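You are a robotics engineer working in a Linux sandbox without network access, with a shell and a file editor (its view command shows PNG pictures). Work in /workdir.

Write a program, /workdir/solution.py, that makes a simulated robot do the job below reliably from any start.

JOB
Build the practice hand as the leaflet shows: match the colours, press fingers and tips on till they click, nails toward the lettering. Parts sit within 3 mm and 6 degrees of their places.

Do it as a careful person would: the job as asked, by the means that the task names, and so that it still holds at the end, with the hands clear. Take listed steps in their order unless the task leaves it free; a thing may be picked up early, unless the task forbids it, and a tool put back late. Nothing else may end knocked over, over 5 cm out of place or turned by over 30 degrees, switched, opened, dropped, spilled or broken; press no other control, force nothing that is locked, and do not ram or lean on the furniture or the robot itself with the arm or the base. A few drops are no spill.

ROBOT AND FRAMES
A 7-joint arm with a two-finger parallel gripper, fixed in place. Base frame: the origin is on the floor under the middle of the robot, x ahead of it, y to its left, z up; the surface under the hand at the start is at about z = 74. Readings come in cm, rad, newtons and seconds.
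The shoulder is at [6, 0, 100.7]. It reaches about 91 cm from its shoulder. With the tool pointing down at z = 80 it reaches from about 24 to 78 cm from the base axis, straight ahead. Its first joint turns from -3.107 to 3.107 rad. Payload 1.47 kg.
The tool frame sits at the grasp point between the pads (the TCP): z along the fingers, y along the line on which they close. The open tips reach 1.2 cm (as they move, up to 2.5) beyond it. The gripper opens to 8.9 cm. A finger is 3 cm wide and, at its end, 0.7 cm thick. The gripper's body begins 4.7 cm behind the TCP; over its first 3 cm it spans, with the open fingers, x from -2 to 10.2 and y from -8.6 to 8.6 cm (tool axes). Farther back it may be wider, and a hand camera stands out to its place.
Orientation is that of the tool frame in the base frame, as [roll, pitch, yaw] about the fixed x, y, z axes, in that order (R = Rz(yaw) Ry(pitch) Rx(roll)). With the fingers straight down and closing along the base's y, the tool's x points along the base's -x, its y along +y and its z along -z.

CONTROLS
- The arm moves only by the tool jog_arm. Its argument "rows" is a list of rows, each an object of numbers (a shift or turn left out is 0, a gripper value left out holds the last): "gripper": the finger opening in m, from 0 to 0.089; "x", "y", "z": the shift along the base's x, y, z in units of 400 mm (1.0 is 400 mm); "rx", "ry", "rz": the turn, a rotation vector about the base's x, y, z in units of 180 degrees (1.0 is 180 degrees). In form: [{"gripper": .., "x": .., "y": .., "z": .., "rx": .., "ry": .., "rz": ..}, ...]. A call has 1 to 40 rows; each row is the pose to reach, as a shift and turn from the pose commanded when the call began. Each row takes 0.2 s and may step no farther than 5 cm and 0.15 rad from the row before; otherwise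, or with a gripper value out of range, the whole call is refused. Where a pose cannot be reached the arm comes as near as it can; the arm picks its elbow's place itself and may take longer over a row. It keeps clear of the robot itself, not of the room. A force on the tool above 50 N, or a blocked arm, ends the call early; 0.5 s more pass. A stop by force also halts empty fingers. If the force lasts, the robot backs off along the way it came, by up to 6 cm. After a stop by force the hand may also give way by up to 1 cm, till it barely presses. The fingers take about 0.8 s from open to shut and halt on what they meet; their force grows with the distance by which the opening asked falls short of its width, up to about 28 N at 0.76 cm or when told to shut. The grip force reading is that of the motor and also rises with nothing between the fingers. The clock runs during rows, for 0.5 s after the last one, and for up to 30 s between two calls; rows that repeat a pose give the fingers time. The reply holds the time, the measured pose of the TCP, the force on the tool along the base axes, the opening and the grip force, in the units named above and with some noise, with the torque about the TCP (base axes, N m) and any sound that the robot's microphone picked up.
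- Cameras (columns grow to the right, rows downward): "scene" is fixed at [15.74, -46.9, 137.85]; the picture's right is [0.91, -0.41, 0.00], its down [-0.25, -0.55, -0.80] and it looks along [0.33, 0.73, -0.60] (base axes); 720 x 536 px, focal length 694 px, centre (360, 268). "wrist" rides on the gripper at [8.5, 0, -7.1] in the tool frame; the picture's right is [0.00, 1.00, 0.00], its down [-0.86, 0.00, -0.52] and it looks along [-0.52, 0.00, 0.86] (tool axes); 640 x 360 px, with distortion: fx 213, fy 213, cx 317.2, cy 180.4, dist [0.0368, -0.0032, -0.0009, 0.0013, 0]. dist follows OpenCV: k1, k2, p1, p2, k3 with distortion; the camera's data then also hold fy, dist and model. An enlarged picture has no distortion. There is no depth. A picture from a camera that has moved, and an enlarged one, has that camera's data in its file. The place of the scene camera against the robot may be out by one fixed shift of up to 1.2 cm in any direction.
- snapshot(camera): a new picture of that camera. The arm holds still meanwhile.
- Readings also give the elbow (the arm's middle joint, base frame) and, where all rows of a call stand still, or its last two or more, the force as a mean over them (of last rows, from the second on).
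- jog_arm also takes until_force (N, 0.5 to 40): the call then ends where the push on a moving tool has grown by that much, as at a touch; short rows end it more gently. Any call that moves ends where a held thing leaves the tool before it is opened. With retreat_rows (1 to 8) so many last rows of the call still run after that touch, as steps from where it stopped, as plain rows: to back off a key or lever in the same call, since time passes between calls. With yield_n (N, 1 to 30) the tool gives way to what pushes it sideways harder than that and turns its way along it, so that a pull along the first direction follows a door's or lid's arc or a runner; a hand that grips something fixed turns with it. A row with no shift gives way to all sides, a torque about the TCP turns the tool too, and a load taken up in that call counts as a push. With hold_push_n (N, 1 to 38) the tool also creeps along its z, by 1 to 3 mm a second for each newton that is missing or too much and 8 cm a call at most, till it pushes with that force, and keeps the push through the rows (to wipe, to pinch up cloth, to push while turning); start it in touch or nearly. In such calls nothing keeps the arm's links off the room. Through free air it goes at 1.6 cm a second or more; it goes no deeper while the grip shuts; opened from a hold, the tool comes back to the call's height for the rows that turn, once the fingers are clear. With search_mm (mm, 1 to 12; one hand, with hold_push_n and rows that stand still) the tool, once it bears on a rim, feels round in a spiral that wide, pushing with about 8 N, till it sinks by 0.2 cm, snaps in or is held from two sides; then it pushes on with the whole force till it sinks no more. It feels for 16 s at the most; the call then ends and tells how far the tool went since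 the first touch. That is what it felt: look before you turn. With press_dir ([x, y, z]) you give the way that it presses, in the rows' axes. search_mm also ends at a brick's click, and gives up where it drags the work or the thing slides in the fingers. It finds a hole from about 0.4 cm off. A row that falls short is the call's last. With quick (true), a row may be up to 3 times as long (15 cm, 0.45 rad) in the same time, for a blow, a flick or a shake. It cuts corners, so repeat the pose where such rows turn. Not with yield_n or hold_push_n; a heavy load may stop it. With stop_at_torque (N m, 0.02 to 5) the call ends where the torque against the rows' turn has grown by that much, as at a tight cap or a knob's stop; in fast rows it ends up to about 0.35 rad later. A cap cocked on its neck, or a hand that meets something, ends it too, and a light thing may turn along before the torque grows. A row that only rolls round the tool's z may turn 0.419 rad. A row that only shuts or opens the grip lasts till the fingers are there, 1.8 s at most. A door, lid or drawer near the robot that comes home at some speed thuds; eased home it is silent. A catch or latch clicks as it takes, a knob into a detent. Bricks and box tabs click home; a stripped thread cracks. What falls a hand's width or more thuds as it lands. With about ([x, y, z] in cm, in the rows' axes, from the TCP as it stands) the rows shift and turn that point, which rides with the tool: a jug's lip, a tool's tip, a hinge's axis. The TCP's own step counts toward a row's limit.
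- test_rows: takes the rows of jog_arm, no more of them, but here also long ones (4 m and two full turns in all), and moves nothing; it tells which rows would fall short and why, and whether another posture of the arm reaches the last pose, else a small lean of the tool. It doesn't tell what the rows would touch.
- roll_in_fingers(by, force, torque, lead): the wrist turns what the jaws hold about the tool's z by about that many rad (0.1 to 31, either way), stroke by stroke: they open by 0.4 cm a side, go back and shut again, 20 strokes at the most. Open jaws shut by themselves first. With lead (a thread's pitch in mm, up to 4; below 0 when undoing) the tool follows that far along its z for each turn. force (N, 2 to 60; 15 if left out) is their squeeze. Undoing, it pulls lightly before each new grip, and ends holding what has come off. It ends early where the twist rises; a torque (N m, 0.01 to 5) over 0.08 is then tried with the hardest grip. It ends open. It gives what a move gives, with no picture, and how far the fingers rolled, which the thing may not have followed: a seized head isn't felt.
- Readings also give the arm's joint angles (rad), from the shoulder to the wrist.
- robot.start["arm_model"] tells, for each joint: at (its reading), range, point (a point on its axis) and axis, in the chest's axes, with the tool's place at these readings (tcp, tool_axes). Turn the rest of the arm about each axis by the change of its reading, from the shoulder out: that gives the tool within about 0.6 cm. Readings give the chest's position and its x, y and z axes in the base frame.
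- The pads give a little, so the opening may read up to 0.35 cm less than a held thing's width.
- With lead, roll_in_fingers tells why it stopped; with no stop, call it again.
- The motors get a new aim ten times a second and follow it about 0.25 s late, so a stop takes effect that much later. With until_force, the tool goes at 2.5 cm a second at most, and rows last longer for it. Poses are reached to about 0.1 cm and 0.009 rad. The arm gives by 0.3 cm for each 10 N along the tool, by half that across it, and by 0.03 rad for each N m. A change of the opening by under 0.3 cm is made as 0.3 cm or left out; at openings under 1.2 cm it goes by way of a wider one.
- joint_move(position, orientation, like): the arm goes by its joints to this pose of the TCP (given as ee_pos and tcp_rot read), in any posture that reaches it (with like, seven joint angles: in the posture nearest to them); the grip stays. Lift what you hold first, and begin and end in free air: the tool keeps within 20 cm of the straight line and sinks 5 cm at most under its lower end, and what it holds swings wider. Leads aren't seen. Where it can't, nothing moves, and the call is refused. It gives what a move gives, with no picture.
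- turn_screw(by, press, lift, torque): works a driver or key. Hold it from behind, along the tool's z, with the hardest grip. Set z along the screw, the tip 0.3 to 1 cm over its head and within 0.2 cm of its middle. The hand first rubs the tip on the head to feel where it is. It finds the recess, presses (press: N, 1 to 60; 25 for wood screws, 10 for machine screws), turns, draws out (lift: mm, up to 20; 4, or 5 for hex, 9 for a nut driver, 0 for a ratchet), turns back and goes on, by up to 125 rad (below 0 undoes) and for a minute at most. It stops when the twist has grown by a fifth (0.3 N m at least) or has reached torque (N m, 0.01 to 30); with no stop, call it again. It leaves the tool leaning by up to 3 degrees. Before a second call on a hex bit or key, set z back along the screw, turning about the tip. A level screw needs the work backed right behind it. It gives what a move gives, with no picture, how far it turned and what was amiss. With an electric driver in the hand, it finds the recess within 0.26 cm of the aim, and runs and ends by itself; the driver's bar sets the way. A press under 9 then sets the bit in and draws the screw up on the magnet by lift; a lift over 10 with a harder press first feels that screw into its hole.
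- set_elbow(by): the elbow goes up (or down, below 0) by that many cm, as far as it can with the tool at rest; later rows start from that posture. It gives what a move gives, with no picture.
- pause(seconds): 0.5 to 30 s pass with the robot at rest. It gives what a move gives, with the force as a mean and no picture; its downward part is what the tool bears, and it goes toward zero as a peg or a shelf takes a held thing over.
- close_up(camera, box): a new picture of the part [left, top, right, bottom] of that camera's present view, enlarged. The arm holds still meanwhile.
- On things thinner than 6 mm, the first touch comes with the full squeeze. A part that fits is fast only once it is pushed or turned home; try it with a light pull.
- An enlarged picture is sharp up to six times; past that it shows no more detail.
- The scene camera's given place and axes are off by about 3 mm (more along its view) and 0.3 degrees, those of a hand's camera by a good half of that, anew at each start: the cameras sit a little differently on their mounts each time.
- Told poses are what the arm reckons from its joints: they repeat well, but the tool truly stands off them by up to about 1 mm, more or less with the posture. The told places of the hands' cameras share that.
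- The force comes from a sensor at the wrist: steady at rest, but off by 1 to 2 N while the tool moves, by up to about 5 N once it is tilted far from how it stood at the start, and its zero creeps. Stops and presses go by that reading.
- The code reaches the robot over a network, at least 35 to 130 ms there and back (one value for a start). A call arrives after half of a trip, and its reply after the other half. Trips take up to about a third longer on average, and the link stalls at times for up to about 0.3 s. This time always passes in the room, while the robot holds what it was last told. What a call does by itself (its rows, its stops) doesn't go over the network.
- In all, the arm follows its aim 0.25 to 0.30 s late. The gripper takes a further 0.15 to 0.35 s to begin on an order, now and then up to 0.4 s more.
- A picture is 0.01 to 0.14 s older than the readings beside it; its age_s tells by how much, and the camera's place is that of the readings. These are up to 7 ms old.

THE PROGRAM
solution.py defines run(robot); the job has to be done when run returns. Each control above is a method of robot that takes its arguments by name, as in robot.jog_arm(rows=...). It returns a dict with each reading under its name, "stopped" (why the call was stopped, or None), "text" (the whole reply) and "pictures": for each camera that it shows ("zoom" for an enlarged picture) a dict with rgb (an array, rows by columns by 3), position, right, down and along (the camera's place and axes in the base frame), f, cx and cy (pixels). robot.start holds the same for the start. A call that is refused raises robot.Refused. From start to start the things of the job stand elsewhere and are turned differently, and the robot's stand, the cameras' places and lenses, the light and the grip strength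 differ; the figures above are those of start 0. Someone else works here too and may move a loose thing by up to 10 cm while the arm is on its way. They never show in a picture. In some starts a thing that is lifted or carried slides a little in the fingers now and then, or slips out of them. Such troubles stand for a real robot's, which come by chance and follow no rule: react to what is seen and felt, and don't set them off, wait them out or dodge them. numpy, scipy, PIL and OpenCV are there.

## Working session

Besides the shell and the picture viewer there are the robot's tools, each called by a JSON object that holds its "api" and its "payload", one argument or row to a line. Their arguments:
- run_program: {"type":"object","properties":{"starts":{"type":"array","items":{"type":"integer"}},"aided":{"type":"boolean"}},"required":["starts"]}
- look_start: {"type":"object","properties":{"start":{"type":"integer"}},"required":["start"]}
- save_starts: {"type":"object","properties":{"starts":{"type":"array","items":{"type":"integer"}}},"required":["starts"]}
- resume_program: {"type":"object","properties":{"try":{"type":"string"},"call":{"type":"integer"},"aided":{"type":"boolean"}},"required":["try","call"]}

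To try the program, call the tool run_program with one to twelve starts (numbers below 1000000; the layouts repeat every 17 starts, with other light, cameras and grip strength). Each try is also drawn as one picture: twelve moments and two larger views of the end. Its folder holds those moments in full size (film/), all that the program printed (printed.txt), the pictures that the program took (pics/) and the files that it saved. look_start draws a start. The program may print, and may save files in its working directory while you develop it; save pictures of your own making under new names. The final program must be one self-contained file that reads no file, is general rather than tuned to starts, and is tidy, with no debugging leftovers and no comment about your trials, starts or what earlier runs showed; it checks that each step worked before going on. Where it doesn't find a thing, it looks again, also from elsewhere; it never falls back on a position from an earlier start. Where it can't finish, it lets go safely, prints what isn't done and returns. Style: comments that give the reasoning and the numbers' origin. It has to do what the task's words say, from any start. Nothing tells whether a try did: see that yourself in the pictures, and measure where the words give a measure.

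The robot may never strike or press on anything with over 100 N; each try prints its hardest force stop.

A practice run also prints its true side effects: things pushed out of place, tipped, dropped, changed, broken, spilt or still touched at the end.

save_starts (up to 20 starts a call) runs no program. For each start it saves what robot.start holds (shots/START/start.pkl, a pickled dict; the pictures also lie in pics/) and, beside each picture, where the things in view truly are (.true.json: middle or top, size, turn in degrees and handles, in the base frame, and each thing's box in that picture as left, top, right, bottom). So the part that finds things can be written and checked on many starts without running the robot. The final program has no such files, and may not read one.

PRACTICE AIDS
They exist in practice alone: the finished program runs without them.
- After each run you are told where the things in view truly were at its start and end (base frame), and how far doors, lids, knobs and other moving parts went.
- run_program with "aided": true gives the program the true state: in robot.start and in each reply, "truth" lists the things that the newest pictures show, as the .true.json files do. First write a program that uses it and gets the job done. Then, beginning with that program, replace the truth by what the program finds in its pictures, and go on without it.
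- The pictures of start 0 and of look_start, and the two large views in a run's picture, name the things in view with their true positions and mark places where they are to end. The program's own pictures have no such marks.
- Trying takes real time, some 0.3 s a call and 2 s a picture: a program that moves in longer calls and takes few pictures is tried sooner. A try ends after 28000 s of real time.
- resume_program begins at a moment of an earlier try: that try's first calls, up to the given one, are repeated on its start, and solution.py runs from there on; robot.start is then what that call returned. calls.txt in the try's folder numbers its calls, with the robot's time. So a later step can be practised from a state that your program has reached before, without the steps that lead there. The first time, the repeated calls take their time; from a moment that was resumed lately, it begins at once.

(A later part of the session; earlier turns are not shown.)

```bash
cd /workdir; wc -l src/*.py; cat src/i_scout.py
```

```text
    83 src/a_head.py
   211 src/b_shapes.py
   244 src/c_vision.py
   298 src/d_find.py
    64 src/e_arm.py
   123 src/f_robot.py
   225 src/g_room.py
   487 src/h_plan.py
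   300 src/i_scout.py
   423 src/j_build.py
  2458 total


# ---------------------------------------------------------------- going about and looking

class Trouble(Exception):
    """A step did not go as planned."""
    retries = 10


class Knock(Trouble):
    """The hand has run into something on a way that was thought to be free."""
    retries = 2


class Stuck(Trouble):
    """A full search, for a thing or for a way to get at it, has found nothing."""
    retries = 2


class Scout:
    """Moves the hand about and keeps what is known of the world up to date."""
    TOUCH = 4.0       # newtons: twice the error of the force reading in motion
    # The share of its edges that a fit finds.  From near, a right one has 0.75 or more and a
    # wrong one under 0.6; from afar the two overlap; where a part is no more, there are few.
    CLEAR, SURE, GONE = 0.75, 0.62, 0.35

    def __init__(self, robot):
        self.arm, self.world = Arm(robot), World()
        self.plan = Planner(self.arm, self.world)
        self.holds = self.grasp = None          # the part in the jaws, and how it is held

    def cargo(self):
        return self.holds and (self.holds, self.grasp)

    def grips(self):
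        """Whether the opening fits the held part; the pads give by up to 0.35 cm."""
        return -0.6 < self.arm.opening - self.grasp.width < 0.35

    def check_hold(self):
        if self.holds and not self.grips():
            raise Trouble(f"the {self.holds.name} has slipped from the jaws")

    def move(self, *stops, **options):
        """Jogs, and makes sure of having arrived."""
        arm = self.arm
        arm.jog(*stops, **options)
        self.check_hold()
        stopped = arm.reply["stopped"]
        if stopped or apart(arm.tool, stops[-1]) > 0.5 or twist(arm.tool, stops[-1]) > 3:
            # A call also ends short of the robot's own body, and where a held part slides far.
            harmless = (not stopped or "until_force" in options
                        or "robot's body" in stopped or "left the tool" in stopped)
            raise (Trouble if harmless else Knock)(stopped or "the arm falls short")

    def approach(self, goal):
        """Goes straight to a pose near things; a touch is trouble."""
        self.move(goal, step=0.5, until_force=self.TOUCH + 1)

    def rise(self, clutter, least=0):
        """Goes straight up till the hand is free to travel."""
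        goal = self.plan.above(self.arm.aim, self.arm.opening, self.cargo(), clutter, least)
        if apart(goal, self.arm.aim) > 0.1:
            self.arm.jog(goal, step=2.0)
            self.check_hold()

    def unwind(self):
        """Brings a twisted arm back to an easy posture, high enough for the hand to swing."""
        arm, high = self.arm, self.world.level + 42
        arm.jog(shift((high - arm.tool[2, 3]) * Z) @ arm.aim)
        bearing = self.plan.bearing(arm.tool[:3, 3])
        goal = tool_pose(carry(upright([*arm.chain.shoulder[:2], high], bearing), 42 * X), bearing + 180)
        arm.swing(goal, self.plan.posture(goal, Clutter([], [], self.world.level)))

    def travel(self, goal, joints, clutter):
        arm = self.arm
        self.rise(clutter)
        if not arm.chain.easy(self.plan.present(), 0.2):
            self.unwind()
        way = goal, joints, clutter, self.cargo(), arm.opening
        poses = joints is not None and (self.holds and self.plan.skim(*way) or self.plan.route(*way))
        if not poses:
            raise Trouble("no clear way")
        for stretch in np.array_split(poses, len(poses) // 14 + 1):
            arm.lift_elbow()
            self.move(*stretch)
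        TRACE("travelled", len(poses), joints, arm.joints - joints)

    def hover(self, tool, joints, least):
        """Travels to a place straight over a pose, higher by least or more."""
        clutter = self.world.clutter()
        goal = self.plan.above(tool, self.arm.opening, self.cargo(), clutter, least)
        self.travel(goal, self.plan.posture(goal, clutter, joints, 0.15), clutter)

    def face(self, target, yaw, slant, distance, off, screens=(), clutter=None):
        """Brings the camera to a viewpoint."""
        clutter = clutter or self.world.clutter()
        found = self.plan.viewpoint(target, yaw, slant, distance, off, clutter, self.cargo(), screens)
        if found is None:
            raise Trouble("no viewpoint")
        self.travel(*found, clutter)

    def overlook(self, point):
        """Looks down on a point from over the height of the leaflet, whatever stands around."""
        point = np.append(point[:2], self.world.level)
        sky = Clutter([], [], self.world.level + 27)
        self.rise(self.world.clutter() if self.world.boards else sky)
        self.face(point, self.plan.bearing(point) + 180, 0, 42.5, 20, clutter=sky)
        return self.arm.view(point, 100)

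    def overlooks(self, points):
        """Yields each of the points that the camera gets over, with the view from there."""
        for point in points:
            try:
                yield np.append(point[:2], self.world.level), self.overlook(point)
            except Knock:
                raise
            except Trouble as trouble:
                print(f"Looking from elsewhere: {trouble}")

    def tiles(self, point):
        """Views of 42 by 60 cm about a point, at 15 pixels to the cm."""
        yaw = heading(self.arm.tool[:3, 0])
        return [self.arm.view(carry(upright(point, yaw), place), 12)
                for place in block((-9, 9), (-9, 9), (0,))]

    def close_view(self, part, pose=None):
        return self.arm.view(part.centre(pose), 1.1 * part.solid.radius + 0.4)

    def sweep(self, near):
        """Places to search from, on an arc about the robot, the nearest to a point first."""
        bearing = self.plan.bearing(near)
        return [carry(upright(self.plan.chain.shoulder, bearing + more), 55 * X)
                for more in (0, 35, -35, 70, -70)]

    def locate_boards(self):
        """Flies over the table till both boards show.  Returns their poses and the views."""
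        arm, level = self.arm, self.world.level
        scene = arm.robot.start["pictures"]["scene"]
        views = [View(scene, camera_pose(scene)), arm.view(carry(arm.tool, 30 * Z), 100)]
        for view in views:
            view.balance()
        seen = [points.mean(0) for view in views
                for points in patches(view, "board", level + BOARD_THICK, 60, 600)]
        seen = [point for point in seen if 25 < self.plan.distance(point) < 95]
        middle = [(np.min(seen, 0) + np.max(seen, 0)) / 2] if seen else []
        wide = []
        for _, view in self.overlooks(middle + seen + self.sweep(arm.robot.start["ee_pos"])):
            wide.append(view)
            arm.gains = arm.gains * wide[-1].balance()
            if not arm.calibrated and not self.holds:
                arm.calibrate()
            boards = find_boards(wide, level)
            if all(pose is not None for pose in boards):
                return boards, wide
        raise Stuck("the boards are not to be seen")

    def survey(self):
        """Finds the boards, the base, the leaflet and all the loose parts."""
        arm, world = self.arm, self.world
        boards, wide = self.locate_boards()
        TRACE("calibrated", arm.calibrated, arm.mount[:3, 3], arm.gains)
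        places = [pose[:3, 3] for pose in boards]
        tiles = [arm.view((places[0] + places[1]) / 2, 13)]
        for place in sorted(places, key=self.plan.distance, reverse=True):
            for side in (-8, 8):        # two viewpoints tell heights
                wide.append(self.overlook(carry(upright(place, self.plan.bearing(place)), side * Y)))
                tiles += self.tiles(place)
        world.boards, world.fixtures = [], []
        for board, pose in zip(BOARDS, boards):
            solid = board_solid(board[0])
            pose = face_pins(board, fit(solid, pose, tiles, flat(pose, 0.05))[0], tiles)
            world.boards.append((solid, pose))
            world.fixtures.append((pins_solid(*board[1:]), pose))
        self.seek(world.base, (places[0] + places[1]) / 2, tiles + wide)
        leaflet = find_leaflet(wide, world.base.pose)
        if leaflet is None:
            raise Stuck("the leaflet is not to be seen")
        world.fixtures.append((leaflet_solid(), leaflet))
        loose = [part for part in world.parts if not part.built and part is not self.holds]
        for part in loose:
            part.pose = None
        # A finger's peg may pass for a nail, but not the other way round: tips come last.
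        for group in ([p for p in loose if p.kind != "tip"], [p for p in loose if p.kind == "tip"]):
            for part in [part for part in group if not self.recognise(part, tiles, self.CLEAR)]:
                self.seek(part, places[part.kind in ("ring", "palm")], tiles)
        TRACE("survey", views=tiles + wide)

    def recognise(self, part, views, least=SURE):
        """Searches views for a part.  Returns the quality of the find, or 0 if it is under least."""
        world = self.world
        others = world.fixtures if part is world.base else world.things(part) + self.carried()
        floor = world.level + (part is not world.base) * BOARD_THICK / 2
        found = search(part, views, floor, others)
        TRACE("recognise", part, found)
        if not found or found[0][0] < least:
            return 0.0
        quality, pose = found[0]
        if part is world.base:
            side = lettering(pose, views)
            TRACE("lettering", side)
            if abs(side) < 0.05:
                return 0.0
            pose = pose @ turn(Z, 180 * (side < 0))
        else:       # from one viewpoint the distance is known least
            rested = world.settle(part, pose, views[0].eye)
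            rested, fair = fit(part.solid, rested, views, world.on_floor(part, rested), others)
            pose = rested if fair > quality - 0.1 else pose
        world.move(part, pose)
        return quality

    def spot(self, part, views):
        """Tells whether views from afar show a part.  A doubtful find is checked from as near
        as may be while the palm, 10 cm tall, might stand anywhere."""
        world = self.world
        quality = self.recognise(part, views, self.SURE if part is world.base else self.GONE)
        if part is world.base or not 0 < quality < self.CLEAR:
            return quality > 0
        centre, part.pose = part.centre(), None
        clutter = Clutter(world.things(), [], world.level + 11)
        nearer = self.plan.viewpoint(centre, self.plan.bearing(centre) + 180, 0, 23, 14, clutter,
                                     self.cargo(), world.things())
        if nearer is None:
            return False
        self.travel(*nearer, clutter)
        return self.recognise(part, [self.arm.view(centre, part.solid.radius + 3)]) > 0

    def seek(self, part, near, views=()):
        """Searches for a part: in the views at hand, about a point, then all over the table."""
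        world = self.world
        around = [carry(upright(near, self.plan.bearing(near)), offset)
                  for offset in ((0, 0, 0), (-8, 14, 0), (-8, -14, 0))]
        if views and self.spot(part, views):
            return
        boards = [pose[:3, 3] for _, pose in world.boards]
        for point, wide in self.overlooks(around + boards + self.sweep(np.mean(boards, axis=0))):
            if self.spot(part, self.tiles(point) + [wide]):
                return
        part.covered = True
        raise Stuck(f"the {part.name} is not to be seen")

    def confirm(self, part, views, prior, least=SURE, sure=SURE):
        """Fits a part anew where it is thought to be; tells whether it is there.  The fit is
        kept if it is sure."""
        pose, quality = fit(part.solid, part.pose, views, prior, self.world.things(part) + self.carried())
        TRACE("confirm", part, pose, quality, views=views)
        if quality >= sure:
            self.world.move(part, pose)
        return quality >= least

    def carried(self):
        return [(self.holds.solid, self.arm.tool @ self.grasp.held)] if self.holds else []

    def look_over(self, part, yaw):
        """Looks down on a loose part and on those around it.  It takes a second viewpoint to
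        tell how one lies that does not stand."""
        world, centre = self.world, part.centre()
        close, around = [], []
        for slant in (0,) if part.pose[2, 2] > 0.99 else (0, 24):
            self.face(centre, yaw, slant, 16 + 2 * part.solid.radius, 14, world.things(part))
            close.append(self.close_view(part))
            around.append([self.arm.view(centre, radius) for radius in (6.5, 13)])
        there = (self.confirm(part, close, world.on_floor(part, part.pose))
                 and not miscoloured(part, part.pose, close, world.things(part)))
        lost = [] if there else [part]
        for other in world.loose(centre, 20, part):
            views = [view for pair in around
                     for view in [view for view in pair if in_sight(other, view, world.things(other))][:1]]
            if views and not self.confirm(other, views, world.on_floor(other, other.pose, 0.2), self.GONE):
                lost.append(other)
        lost.sort(key=lambda other: other.kind == "tip")
        for other in lost:
            other.forget()
        for other in lost:
            # The two viewpoints disagree about a part that is still rolling.
            self.recognise(other, sum(around, close)) or self.recognise(other, around[-1])
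        for other in lost:
            if other.pose is None:
                self.seek(other, other.last)

    def follow(self, part, ahead):
        """Finds a part anew near where it was.  A round one may still be on the move, slowly:
        it is noted where it will be so many seconds ahead."""
        arm, track = self.arm, []
        for seconds in (0.5, 1.5):
            arm.note(arm.robot.pause(seconds=seconds))
            if not self.recognise(part, [arm.view(part.centre(), part.solid.radius + 4)], self.CLEAR):
                raise Trouble(f"the {part.name} has moved")
            track.append((arm.time, part.centre() * [1, 1, 0]))
        seconds, way = (b - a for a, b in zip(*track))
        TRACE("follow", seconds, way)
        if np.linalg.norm(way) > 0.25:      # less than that may be an error of the pictures
            part.pose = shift(way * ahead / seconds) @ part.pose

    def check_base(self, target, yaw, screens=()):
        """Looks straight down on a point of the hand, and makes sure that the base is where it was."""
        world, base = self.world, self.world.base
        self.face(target, yaw, 0, 15, 4, screens)
        if not self.confirm(base, [self.arm.view(base.centre(), 10)], world.on_seat(base, 0.15)):
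            self.seek(base, base.centre())
            raise Trouble("the base has moved")
```

```bash
cd /workdir; cat src/j_build.py
```

```text
# ---------------------------------------------------------------- building

def in_jaws(part, tool, held, play=0.0):
    """A prior for a held part.  The pads keep it square to them, but a round part may have
    rolled.  The camera can't tell a shift along the fingers from one across the pads; the
    first is known from the floor, unless the part has slid by about play cm."""
    back, pinch = inverse(tool), carry(inverse(held), 1.5 * Z)

    def prior(pose):
        moved = carry(back @ pose, pinch) - 1.5 * Z
        turned = np.degrees(cv2.Rodrigues((back @ pose @ inverse(held))[:3, :3])[0][:, 0])
        rolled = turned @ held[:3, 2] * (part.kind in ("finger", "tip"))
        turned = (turned - rolled * held[:3, 2]) / [1, 1 + 20 * play, 1]
        return np.hstack([moved / [0.15, 0.12, 0.03 + play], turned, rolled / 8])
    return prior


class Builder(Scout):
    """Takes the parts and puts them together."""
    # The chamfers catch 1.5 mm.  After a miss the aim is varied (cm, along the tool's x and y);
    # x comes first, as the camera tells it least well.
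    AIMS = ((0, 0), (0, 0), (0.15, 0), (-0.15, 0), (0, 0.15), (0, -0.15), (0.3, 0), (-0.3, 0))
    PLAIN = 0.85      # a part that sits in the jaws as thought shows this share of its edges
    ASKEW = 3.0       # degrees: the task allows a nail 6, and the pictures are good to 2
    SAG = 3.5         # cm: as far as a part can slide along the pads and still be held
    PALM_PLAY = 2.0   # degrees to either side, from the slot's clearance on the post

    def find_in_jaws(self):
        """Searches for a held part that has slid down, or swung about the line on which the jaws
        close.  Returns the best pose and its quality."""
        arm, part = self.arm, self.holds
        guess, best = arm.tool @ self.grasp.held, (None, 0.0)
        view = arm.view(part.centre(guess) - 0.5 * Z, 1.2 * part.solid.radius + 1.0)
        view.shaded = 0.5
        moves = itertools.product(np.arange(0, min(part.solid.radius, self.SAG), 1.4),
                                  (0, 15, -15, 30, -30, 50, -50, 70, -70))
        for down, degrees in sorted(moves, key=lambda move: 12 * move[0] + abs(move[1])):
            slid = inverse(arm.tool) @ shift(-down * Z) @ guess
            pinch = min(carry(slid, part.solid.points),
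                        key=lambda point: np.linalg.norm(point - [0, arm.opening / 2, 1.3]))
            swung = nudge(slid, np.radians([0, 0, 0, 0, degrees, 0]), pinch)
            pose, quality = fit(part.solid, arm.tool @ swung, [view], in_jaws(part, arm.tool, swung, 0.4),
                                reaches=(0.9, 0.7, 0.5, 0.35, 0.2, 0.12, 0.08))
            TRACE("held", part, pose, quality, guess, views=[view])
            if quality > max(best[1], self.CLEAR * bool(down or degrees)):
                best = pose, quality
            if quality > self.PLAIN:
                break
        return best

    def distrust_grip(self):
        """The held part may have slid unseen: it is carried higher, set down by touch and taken anew."""
        use = "shift" if self.grasp.use == "fit" else self.grasp.use
        self.grasp = self.grasp._replace(use=use, sag=self.SAG)

    def check_grip(self, play):
        """Measures how the part sits in the jaws, and tells whether it has slid by over play cm.
        If there is any doubt it is to be set down and taken anew, not fitted."""
        arm, part, grasp = self.arm, self.holds, self.grasp
        arm.settle()
        self.check_hold()
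        guess = arm.tool @ grasp.held
        view = self.close_view(part, guess)
        view.shaded = 0.5           # between the jaws the colours are dim
        pose, quality = fit(part.solid, guess, [view], in_jaws(part, arm.tool, grasp.held),
                            reaches=(0.25, 0.2, 0.12, 0.1, 0.08))
        TRACE("held", part, pose, quality, guess, views=[view])
        if quality < self.PLAIN or np.linalg.norm(part.centre(pose) - part.centre(guess)) > play:
            found, better = self.find_in_jaws()
            if better > quality + 0.08:
                pose, quality = found, better
        pose = pose if quality > self.SURE else guess
        slid = np.linalg.norm(part.centre(pose) - part.centre(guess)) > play
        self.grasp = grasp._replace(held=inverse(arm.tool) @ pose)
        if part.doubts < 3 and (quality < 0.7 or slid and grasp.use == "fit"):
            part.doubts += grasp.use == "fit"
            self.distrust_grip()
        return slid

    def let_go(self):
        """Opens the jaws a little, notes where the part is and draws the hand up from it."""
        part, grasp = self.holds, self.grasp
        part.pose, part.misses = self.arm.tool @ grasp.held, []
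        self.holds = self.grasp = None
        self.arm.grip(max(self.arm.opening, grasp.width) + 1.0)
        self.rise(self.world.clutter(), 2)

    def close_on(self, part, grasp):
        """Comes down on a part from straight over it, and grips it."""
        arm = self.arm
        self.move(self.plan.above(grasp.tool, grasp.opening, None, self.world.clutter(), 2),
                  opening=grasp.opening)
        arm.jog(grasp.tool, step=0.5, until_force=self.TOUCH)
        if arm.reply["stopped"]:
            if arm.tool[2, 3] - grasp.tool[2, 3] > 0.25:
                raise Trouble(f"the hand touched something over the {part.name}")
            arm.jog(shift(0.08 * Z) @ arm.tool)         # off the floor
        arm.grip(0.0)
        held = inverse(arm.tool) @ grasp.tool @ grasp.held
        held[1, 3] = grasp.held[1, 3]           # the jaws centre it
        self.holds, self.grasp = part, grasp._replace(held=held)
        if not self.grips():
            self.holds = self.grasp = None
            arm.grip(grasp.opening)
            raise Trouble(f"the jaws missed the {part.name}")

    def take(self, part, uses=("fit", "stand", "shift")):
        """Picks a part up; tells whether there was room to."""
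        plan, world = self.plan, self.world
        grasp = plan.grasp(part, uses=uses)
        if grasp and grasp.use == "fit":
            self.sight(part, grasp)
        self.look_over(part, heading(-grasp.tool[:3, 0]) if grasp else plan.bearing(part.centre()) + 180)
        grasp = plan.grasp(part, uses=uses, like=grasp and grasp.tool)
        if grasp is None:
            return False
        TRACE("grasp", part, grasp)
        try:
            self.arm.grip(grasp.opening)
            self.hover(grasp.tool, grasp.joints, 2)
            # From here the camera sees the part from the side, which shows its nail best.
            if not self.confirm(part, [self.close_view(part)], world.on_floor(part, part.pose, 0.06), 0.55):
                self.follow(part, 5.0)      # from here it takes 5 s till the jaws shut
            better = plan.grasp(part, uses=(grasp.use,), like=grasp.tool, within=25)
            if better is None:
                raise Trouble(f"too little room to take the {part.name} that way")
            grasp = better
            TRACE("grasp", part, grasp)
            if np.linalg.norm((grasp.tool - self.arm.tool)[:2, 3]) > 1:
                self.hover(grasp.tool, grasp.joints, 2)
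            self.close_on(part, grasp)
        except Trouble:
            part.misses.append(grasp.tool)
            raise
        part.pose, part.misses = None, []
        for _ in range(8):          # the palm swings down in the jaws till it hangs free
            self.rise(world.clutter(), 2)
            if not self.check_grip(0.3):
                break
        return True

    def make_room(self, part):
        """Picks up a loose part that is in the way of another, or else pushes that one clear."""
        other = self.plan.blocker(part)
        if other:
            self.take(other, ("stand", "shift"))
            return
        shove = self.plan.shove(part)
        if shove is None:
            for other in self.world.loose(part.centre(), 6, part):
                other.forget()          # what seems to hem it in may be a false find
            raise Stuck(f"no way to take the {part.name}")
        start, end, joints = shove
        TRACE("shove", part, start[:3, 3], (end - start)[:3, 3], start[:3, 2])
        part.misses.append(start)
        self.arm.grip(0.0)
        self.hover(start, joints, 2)
        self.approach(start)
        self.arm.jog(end, step=0.3, until_force=self.TOUCH + 1)
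        part.forget()
        self.arm.jog(start, step=1.0)

    def set_down(self):
        """Puts the held part on a free place, upright if that is what it was taken for."""
        arm, part = self.arm, self.holds
        landing = (self.plan.landing(part, self.grasp._replace(tool=arm.tool))
                   or self.plan.landing(part, self.grasp._replace(tool=arm.tool, use="shift")))
        if landing is None:
            raise Trouble(f"no place for the {part.name}")
        tool, joints = landing
        part.misses.append(tool)            # if this place fails, another is next
        wanted = tool @ self.grasp.held
        self.hover(tool, joints, 2)
        if self.check_grip(0.5):
            raise Trouble(f"the {part.name} has slid in the jaws")
        tool, sag = wanted @ inverse(self.grasp.held), self.grasp.sag
        self.approach(shift((1.5 + sag) * Z) @ tool)
        arm.jog(shift(-1.5 * Z) @ tool, step=0.3, until_force=self.TOUCH - 1)
        TRACE("set down", arm.tool[:3, 3] - tool[:3, 3])
        if self.grips() and not (arm.reply["stopped"] and arm.tool[2, 3] < tool[2, 3] + sag + 0.6):
            raise Trouble(f"the {part.name} does not meet the table where it should")
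        self.let_go()
        part.pose = shift(-self.world.gap(part, part.pose) * Z) @ part.pose

    def sight(self, part, grasp):
        """Looks at a part's post or peg from straight above, where an error of height does no
        harm, with the hand turned as it will be when it brings the part."""
        arm, world = self.arm, self.world
        host, top = world.host(part), world.peg_top(part)
        tool = self.plan.seats(part, grasp, world.clutter(part), 0.12)[0][0]
        self.check_base(top, heading(-tool[:3, 0]), world.things())
        view = arm.view(world.peg_top(part), 3.5 if host.kind == "finger" else 6.5)
        self.trust(host, view, 0.2)

    def trust(self, host, view, cm):
        """Makes sure that what a part goes onto is within about so many cm of where it was, if
        the view shows it."""
        shows = len(outline(host.solid, host.pose, view, self.world.things(host) + self.carried())[0]) > 25
        if shows and not self.confirm(host, [view], self.world.on_seat(host, cm), self.GONE):
            host.right = False
            raise Trouble(f"the {host.name} has moved")

    def aim(self, part):
        """Brings the held part over its post or peg, and takes both in one picture, so that the
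        camera's errors cancel.  Returns the tool's pose that seats the part."""
        world, host = self.world, self.world.host(part)

        def seat():
            seats = self.plan.seats(part, self.grasp, world.clutter(), 0.12)
            if not seats:
                raise Trouble(f"the seat of the {part.name} is out of reach")
            return seats[0]

        self.hover(*seat(), world.depth(part) + 1.4)
        self.check_grip(0.15)
        if self.grasp.use != "fit":
            raise Trouble(f"the {part.name} has slid in the jaws")
        self.trust(host, self.arm.view(world.peg_top(part), 3.5 if host.kind == "finger" else 5), 0.06)
        return seat()[0]

    def height(self):
        """How far the held part is over its seat."""
        return (self.arm.tool @ self.grasp.held)[2, 3] - self.world.seat(self.holds)[2, 3]

    def slide_on(self, part, tool):
        """Lowers the held part onto its post or peg, till it has surely caught."""
        arm, depth = self.arm, self.world.depth(part)
        goal = tool @ shift(*self.AIMS[part.jams % len(self.AIMS)], 0)
        over = shift((depth + 0.3) * Z) @ goal
        self.approach(over)
        arm.settle()
        arm.jog(over, shift(-0.3 * Z) @ goal, step=0.3, until_force=self.TOUCH + 1)
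        TRACE("slid", arm.tool[:3, 3] - tool[:3, 3])
        # A tip sits tight from 2.5 mm on, and a chamfer takes a push too.  On the flat top of
        # the peg a push would only twist the part in the jaws.
        if depth - 0.35 < self.height() < depth - 0.02:
            arm.push(12)
            TRACE("pushed", 12, arm.tool[:3, 3] - tool[:3, 3])
        self.check_hold()
        if self.height() > depth - 0.35:
            part.jams += 1
            arm.jog(shift((depth + 1 - self.height()) * Z) @ arm.tool, step=0.5)
            raise Trouble(f"the {part.name} does not go on")

    def press(self, part):
        """Pushes the held part home, harder step by step, and eases off again.  Ring and palm
        only slide; fingers and tips click at 35 N at the most."""
        arm, clicks = self.arm, part.kind in ("finger", "tip")

        def home():
            return arm.clicks > 0 if clicks else self.height() < 0.25

        for newtons in (14, 20, 26, 32, 38, 38) if clicks else (8, 16):
            # The palm tips on its post under the load, which lowers the outer pegs by 5 mm.
            if not home() and self.height() > -0.9:
                arm.push(newtons)
                TRACE("pushed", newtons, (arm.tool @ self.grasp.held - self.world.seat(part))[:3, 3], arm.clicks)
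        if arm.reply["wrist_force"][2] > 6:
            arm.push(3, 8)
        TRACE("eased", (arm.tool @ self.grasp.held - self.world.seat(part))[:3, 3], arm.clicks)
        part.home = home()
        if self.height() < -0.7 and not (clicks and part.home):
            raise Trouble(f"the {part.name} has missed its place")

    def mount(self):
        """Puts the held part on its seat."""
        part = self.holds
        tool = self.aim(part)
        self.arm.clicks = 0
        self.slide_on(part, tool)
        self.press(part)
        self.let_go()
        part.pose, part.built = self.world.seat(part), True

    def inspect(self, part):
        """Makes sure that a part is on its seat; one that is not counts as loose again."""
        world, yaw = self.world, heading(-self.arm.tool[:3, 0])
        # A tip that is not pressed home may stand proud by up to 9 mm.
        proud = 0.45 * (part.kind == "tip" and not part.home)
        if part is not world.base:
            seat = world.seat(part) @ shift(proud * Z)
            world.move(part, seat @ turn(Z, heading((inverse(seat) @ part.pose)[:3, 0])))
        for turned in (0, 70, 140):
            if turned or not in_sight(part, self.close_view(part), []):
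                self.face(part.centre(), yaw + turned, 36, 11 + 2 * part.solid.radius, 10, world.things(part))
            prior = near(part.pose, [0.05, 0.05, proud], [1, 1, 5]) if proud else world.on_seat(part, 0.12)
            # What was felt to go home needs less proof.
            if self.confirm(part, [self.close_view(part)], prior, self.GONE if part.home else self.SURE):
                TRACE("seated", part)
                return
        self.check_base(carry(part.pose, part.solid.points.max(0) * Z), yaw)
        if part is not world.base:
            world.loosen(part)
            raise Trouble(f"the {part.name} is not on its seat")

    def reseat(self, part):
        """Grips a part on its seat again, turns its nail right and presses it home."""
        arm, world = self.arm, self.world
        grasp = self.plan.regrip(part)
        if grasp is None:
            raise Trouble(f"no way to grip the {part.name} again")
        self.rise(world.clutter(), 2)
        arm.grip(grasp.opening)
        self.hover(grasp.tool, grasp.joints, 2)
        self.close_on(part, grasp)
        arm.clicks = int(part.home)
        try:
            wrong = world.askew(part)
            if abs(wrong) > self.ASKEW / 2:
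                # The palm goes along as far as its play lets it: turn it back afterwards.
                play = np.sign(wrong) * self.PALM_PLAY
                for degrees in (-wrong - play, play):
                    arm.jog(nudge(arm.aim, np.radians([0, 0, 0, 0, 0, degrees]), part.pose[:3, 3]),
                            stop_at_torque=0.4)
            self.press(part)
        finally:
            self.let_go()
            part.pose = world.seat(part)

    def review(self):
        """Looks at the finished hand from the side of the nails, from two places."""
        world = self.world
        tips = [part for part in world.parts if part.kind == "tip"]
        views = []
        for side in (-30, 30):
            self.face(np.mean([tip.centre() for tip in tips], axis=0),
                      heading(world.base.pose[:3, 1]) + side, 36, 17, 10)
            views.append([self.close_view(tip) for tip in tips])
        for tip, pair in zip(tips, zip(*views)):
            tip.right = (self.confirm(tip, pair, world.on_seat(tip, 0.12, 15), 0.5, 0.5)
                         and abs(world.askew(tip)) < self.ASKEW)
            TRACE("seated", tip)

    def lose(self):
        """Deals with a part that has slipped.  If it still hangs in the jaws, it is lowered till
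        it touches something.  If it was right over its peg, it may have fallen onto that."""
        arm, world, part = self.arm, self.world, self.holds
        part.last = part.centre(arm.tool @ self.grasp.held)
        self.holds = self.grasp = None
        arm.grip(0.0)
        if arm.opening > 0.3:
            lowest = world.clutter().gap(hand_at(arm.tool, arm.opening)) - 0.5
            arm.jog(shift(-lowest * Z) @ arm.tool, step=0.5, until_force=self.TOUCH)
        arm.grip(arm.opening + 2.5)
        if world.host(part).built and np.linalg.norm((part.last - part.centre(world.seat(part)))[:2]) < 0.6:
            part.pose, part.built = world.seat(part), True

    def advance(self, part):
        """Does what a part needs next."""
        world = self.world
        for other in world.parts:
            if other.pose is None and other is not self.holds and (other is part or not other.covered):
                self.seek(other, other.last)
        if self.holds and (self.holds is not part or self.grasp.use != "fit"):
            self.set_down()
        elif self.holds:
            self.mount()
        elif not part.built:
            if not self.take(part):
                self.make_room(part)
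        else:
            self.inspect(part)
            part.right = part.home and abs(world.askew(part)) < self.ASKEW
            if not part.right:
                self.reseat(part)

    def build(self):
        """Builds the parts in, in the order of the leaflet, and reviews the hand."""
        steps, troubles, reviews, surveyed = Counter(), Counter(), 0, False
        while True:
            part = next((part for part in self.world.parts if not part.right), None)
            if part is None and reviews == 3:
                return
            steps[part] += 1
            if steps[part] > 60:        # an untroubled part takes five steps at the most
                raise Trouble("too many tries")
            TRACE("build", part, steps[part])
            try:
                if self.holds and not self.grips():
                    self.lose()
                if not surveyed:
                    self.survey()
                    surveyed = True
                elif part:
                    self.advance(part)
                else:
                    reviews += 1
                    self.review()
                    if all(part.right for part in self.world.parts):
                        return
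            except (Trouble, self.arm.robot.Refused) as trouble:
                troubles[part, str(trouble)] += 1
                if troubles[part, str(trouble)] > getattr(trouble, "retries", Trouble.retries):
                    raise
                print(f"Trying again: {trouble}")
                if self.holds:      # a slide along the camera's line of sight hardly shows
                    self.distrust_grip()
                if isinstance(trouble, Knock):      # then nothing is certain any more
                    surveyed = False
                    self.arm.jog(shift(10 * Z) @ self.arm.tool, step=1.0, until_force=15)

    def withdraw(self):
        """Sets down what is still in the jaws, or else lowers it on the spot; takes the hand clear."""
        for release in (self.set_down, self.set_down, self.lose, self.lose):
            try:
                if self.holds:
                    release() if self.grips() else self.lose()
                return self.rise(self.world.clutter(), 10)
            except (Trouble, self.arm.robot.Refused) as trouble:
                print(f"While withdrawing: {trouble}")


def run(robot):
    builder = Builder(robot)
    try:
        builder.build()
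    except (Trouble, robot.Refused) as trouble:
        print(f"Giving up: {trouble}")
    builder.withdraw()
    undone = [part.name for part in builder.world.parts[1:] if not part.right]
    print("Not done: " + ", ".join(undone) if undone else "The hand is built.")
```

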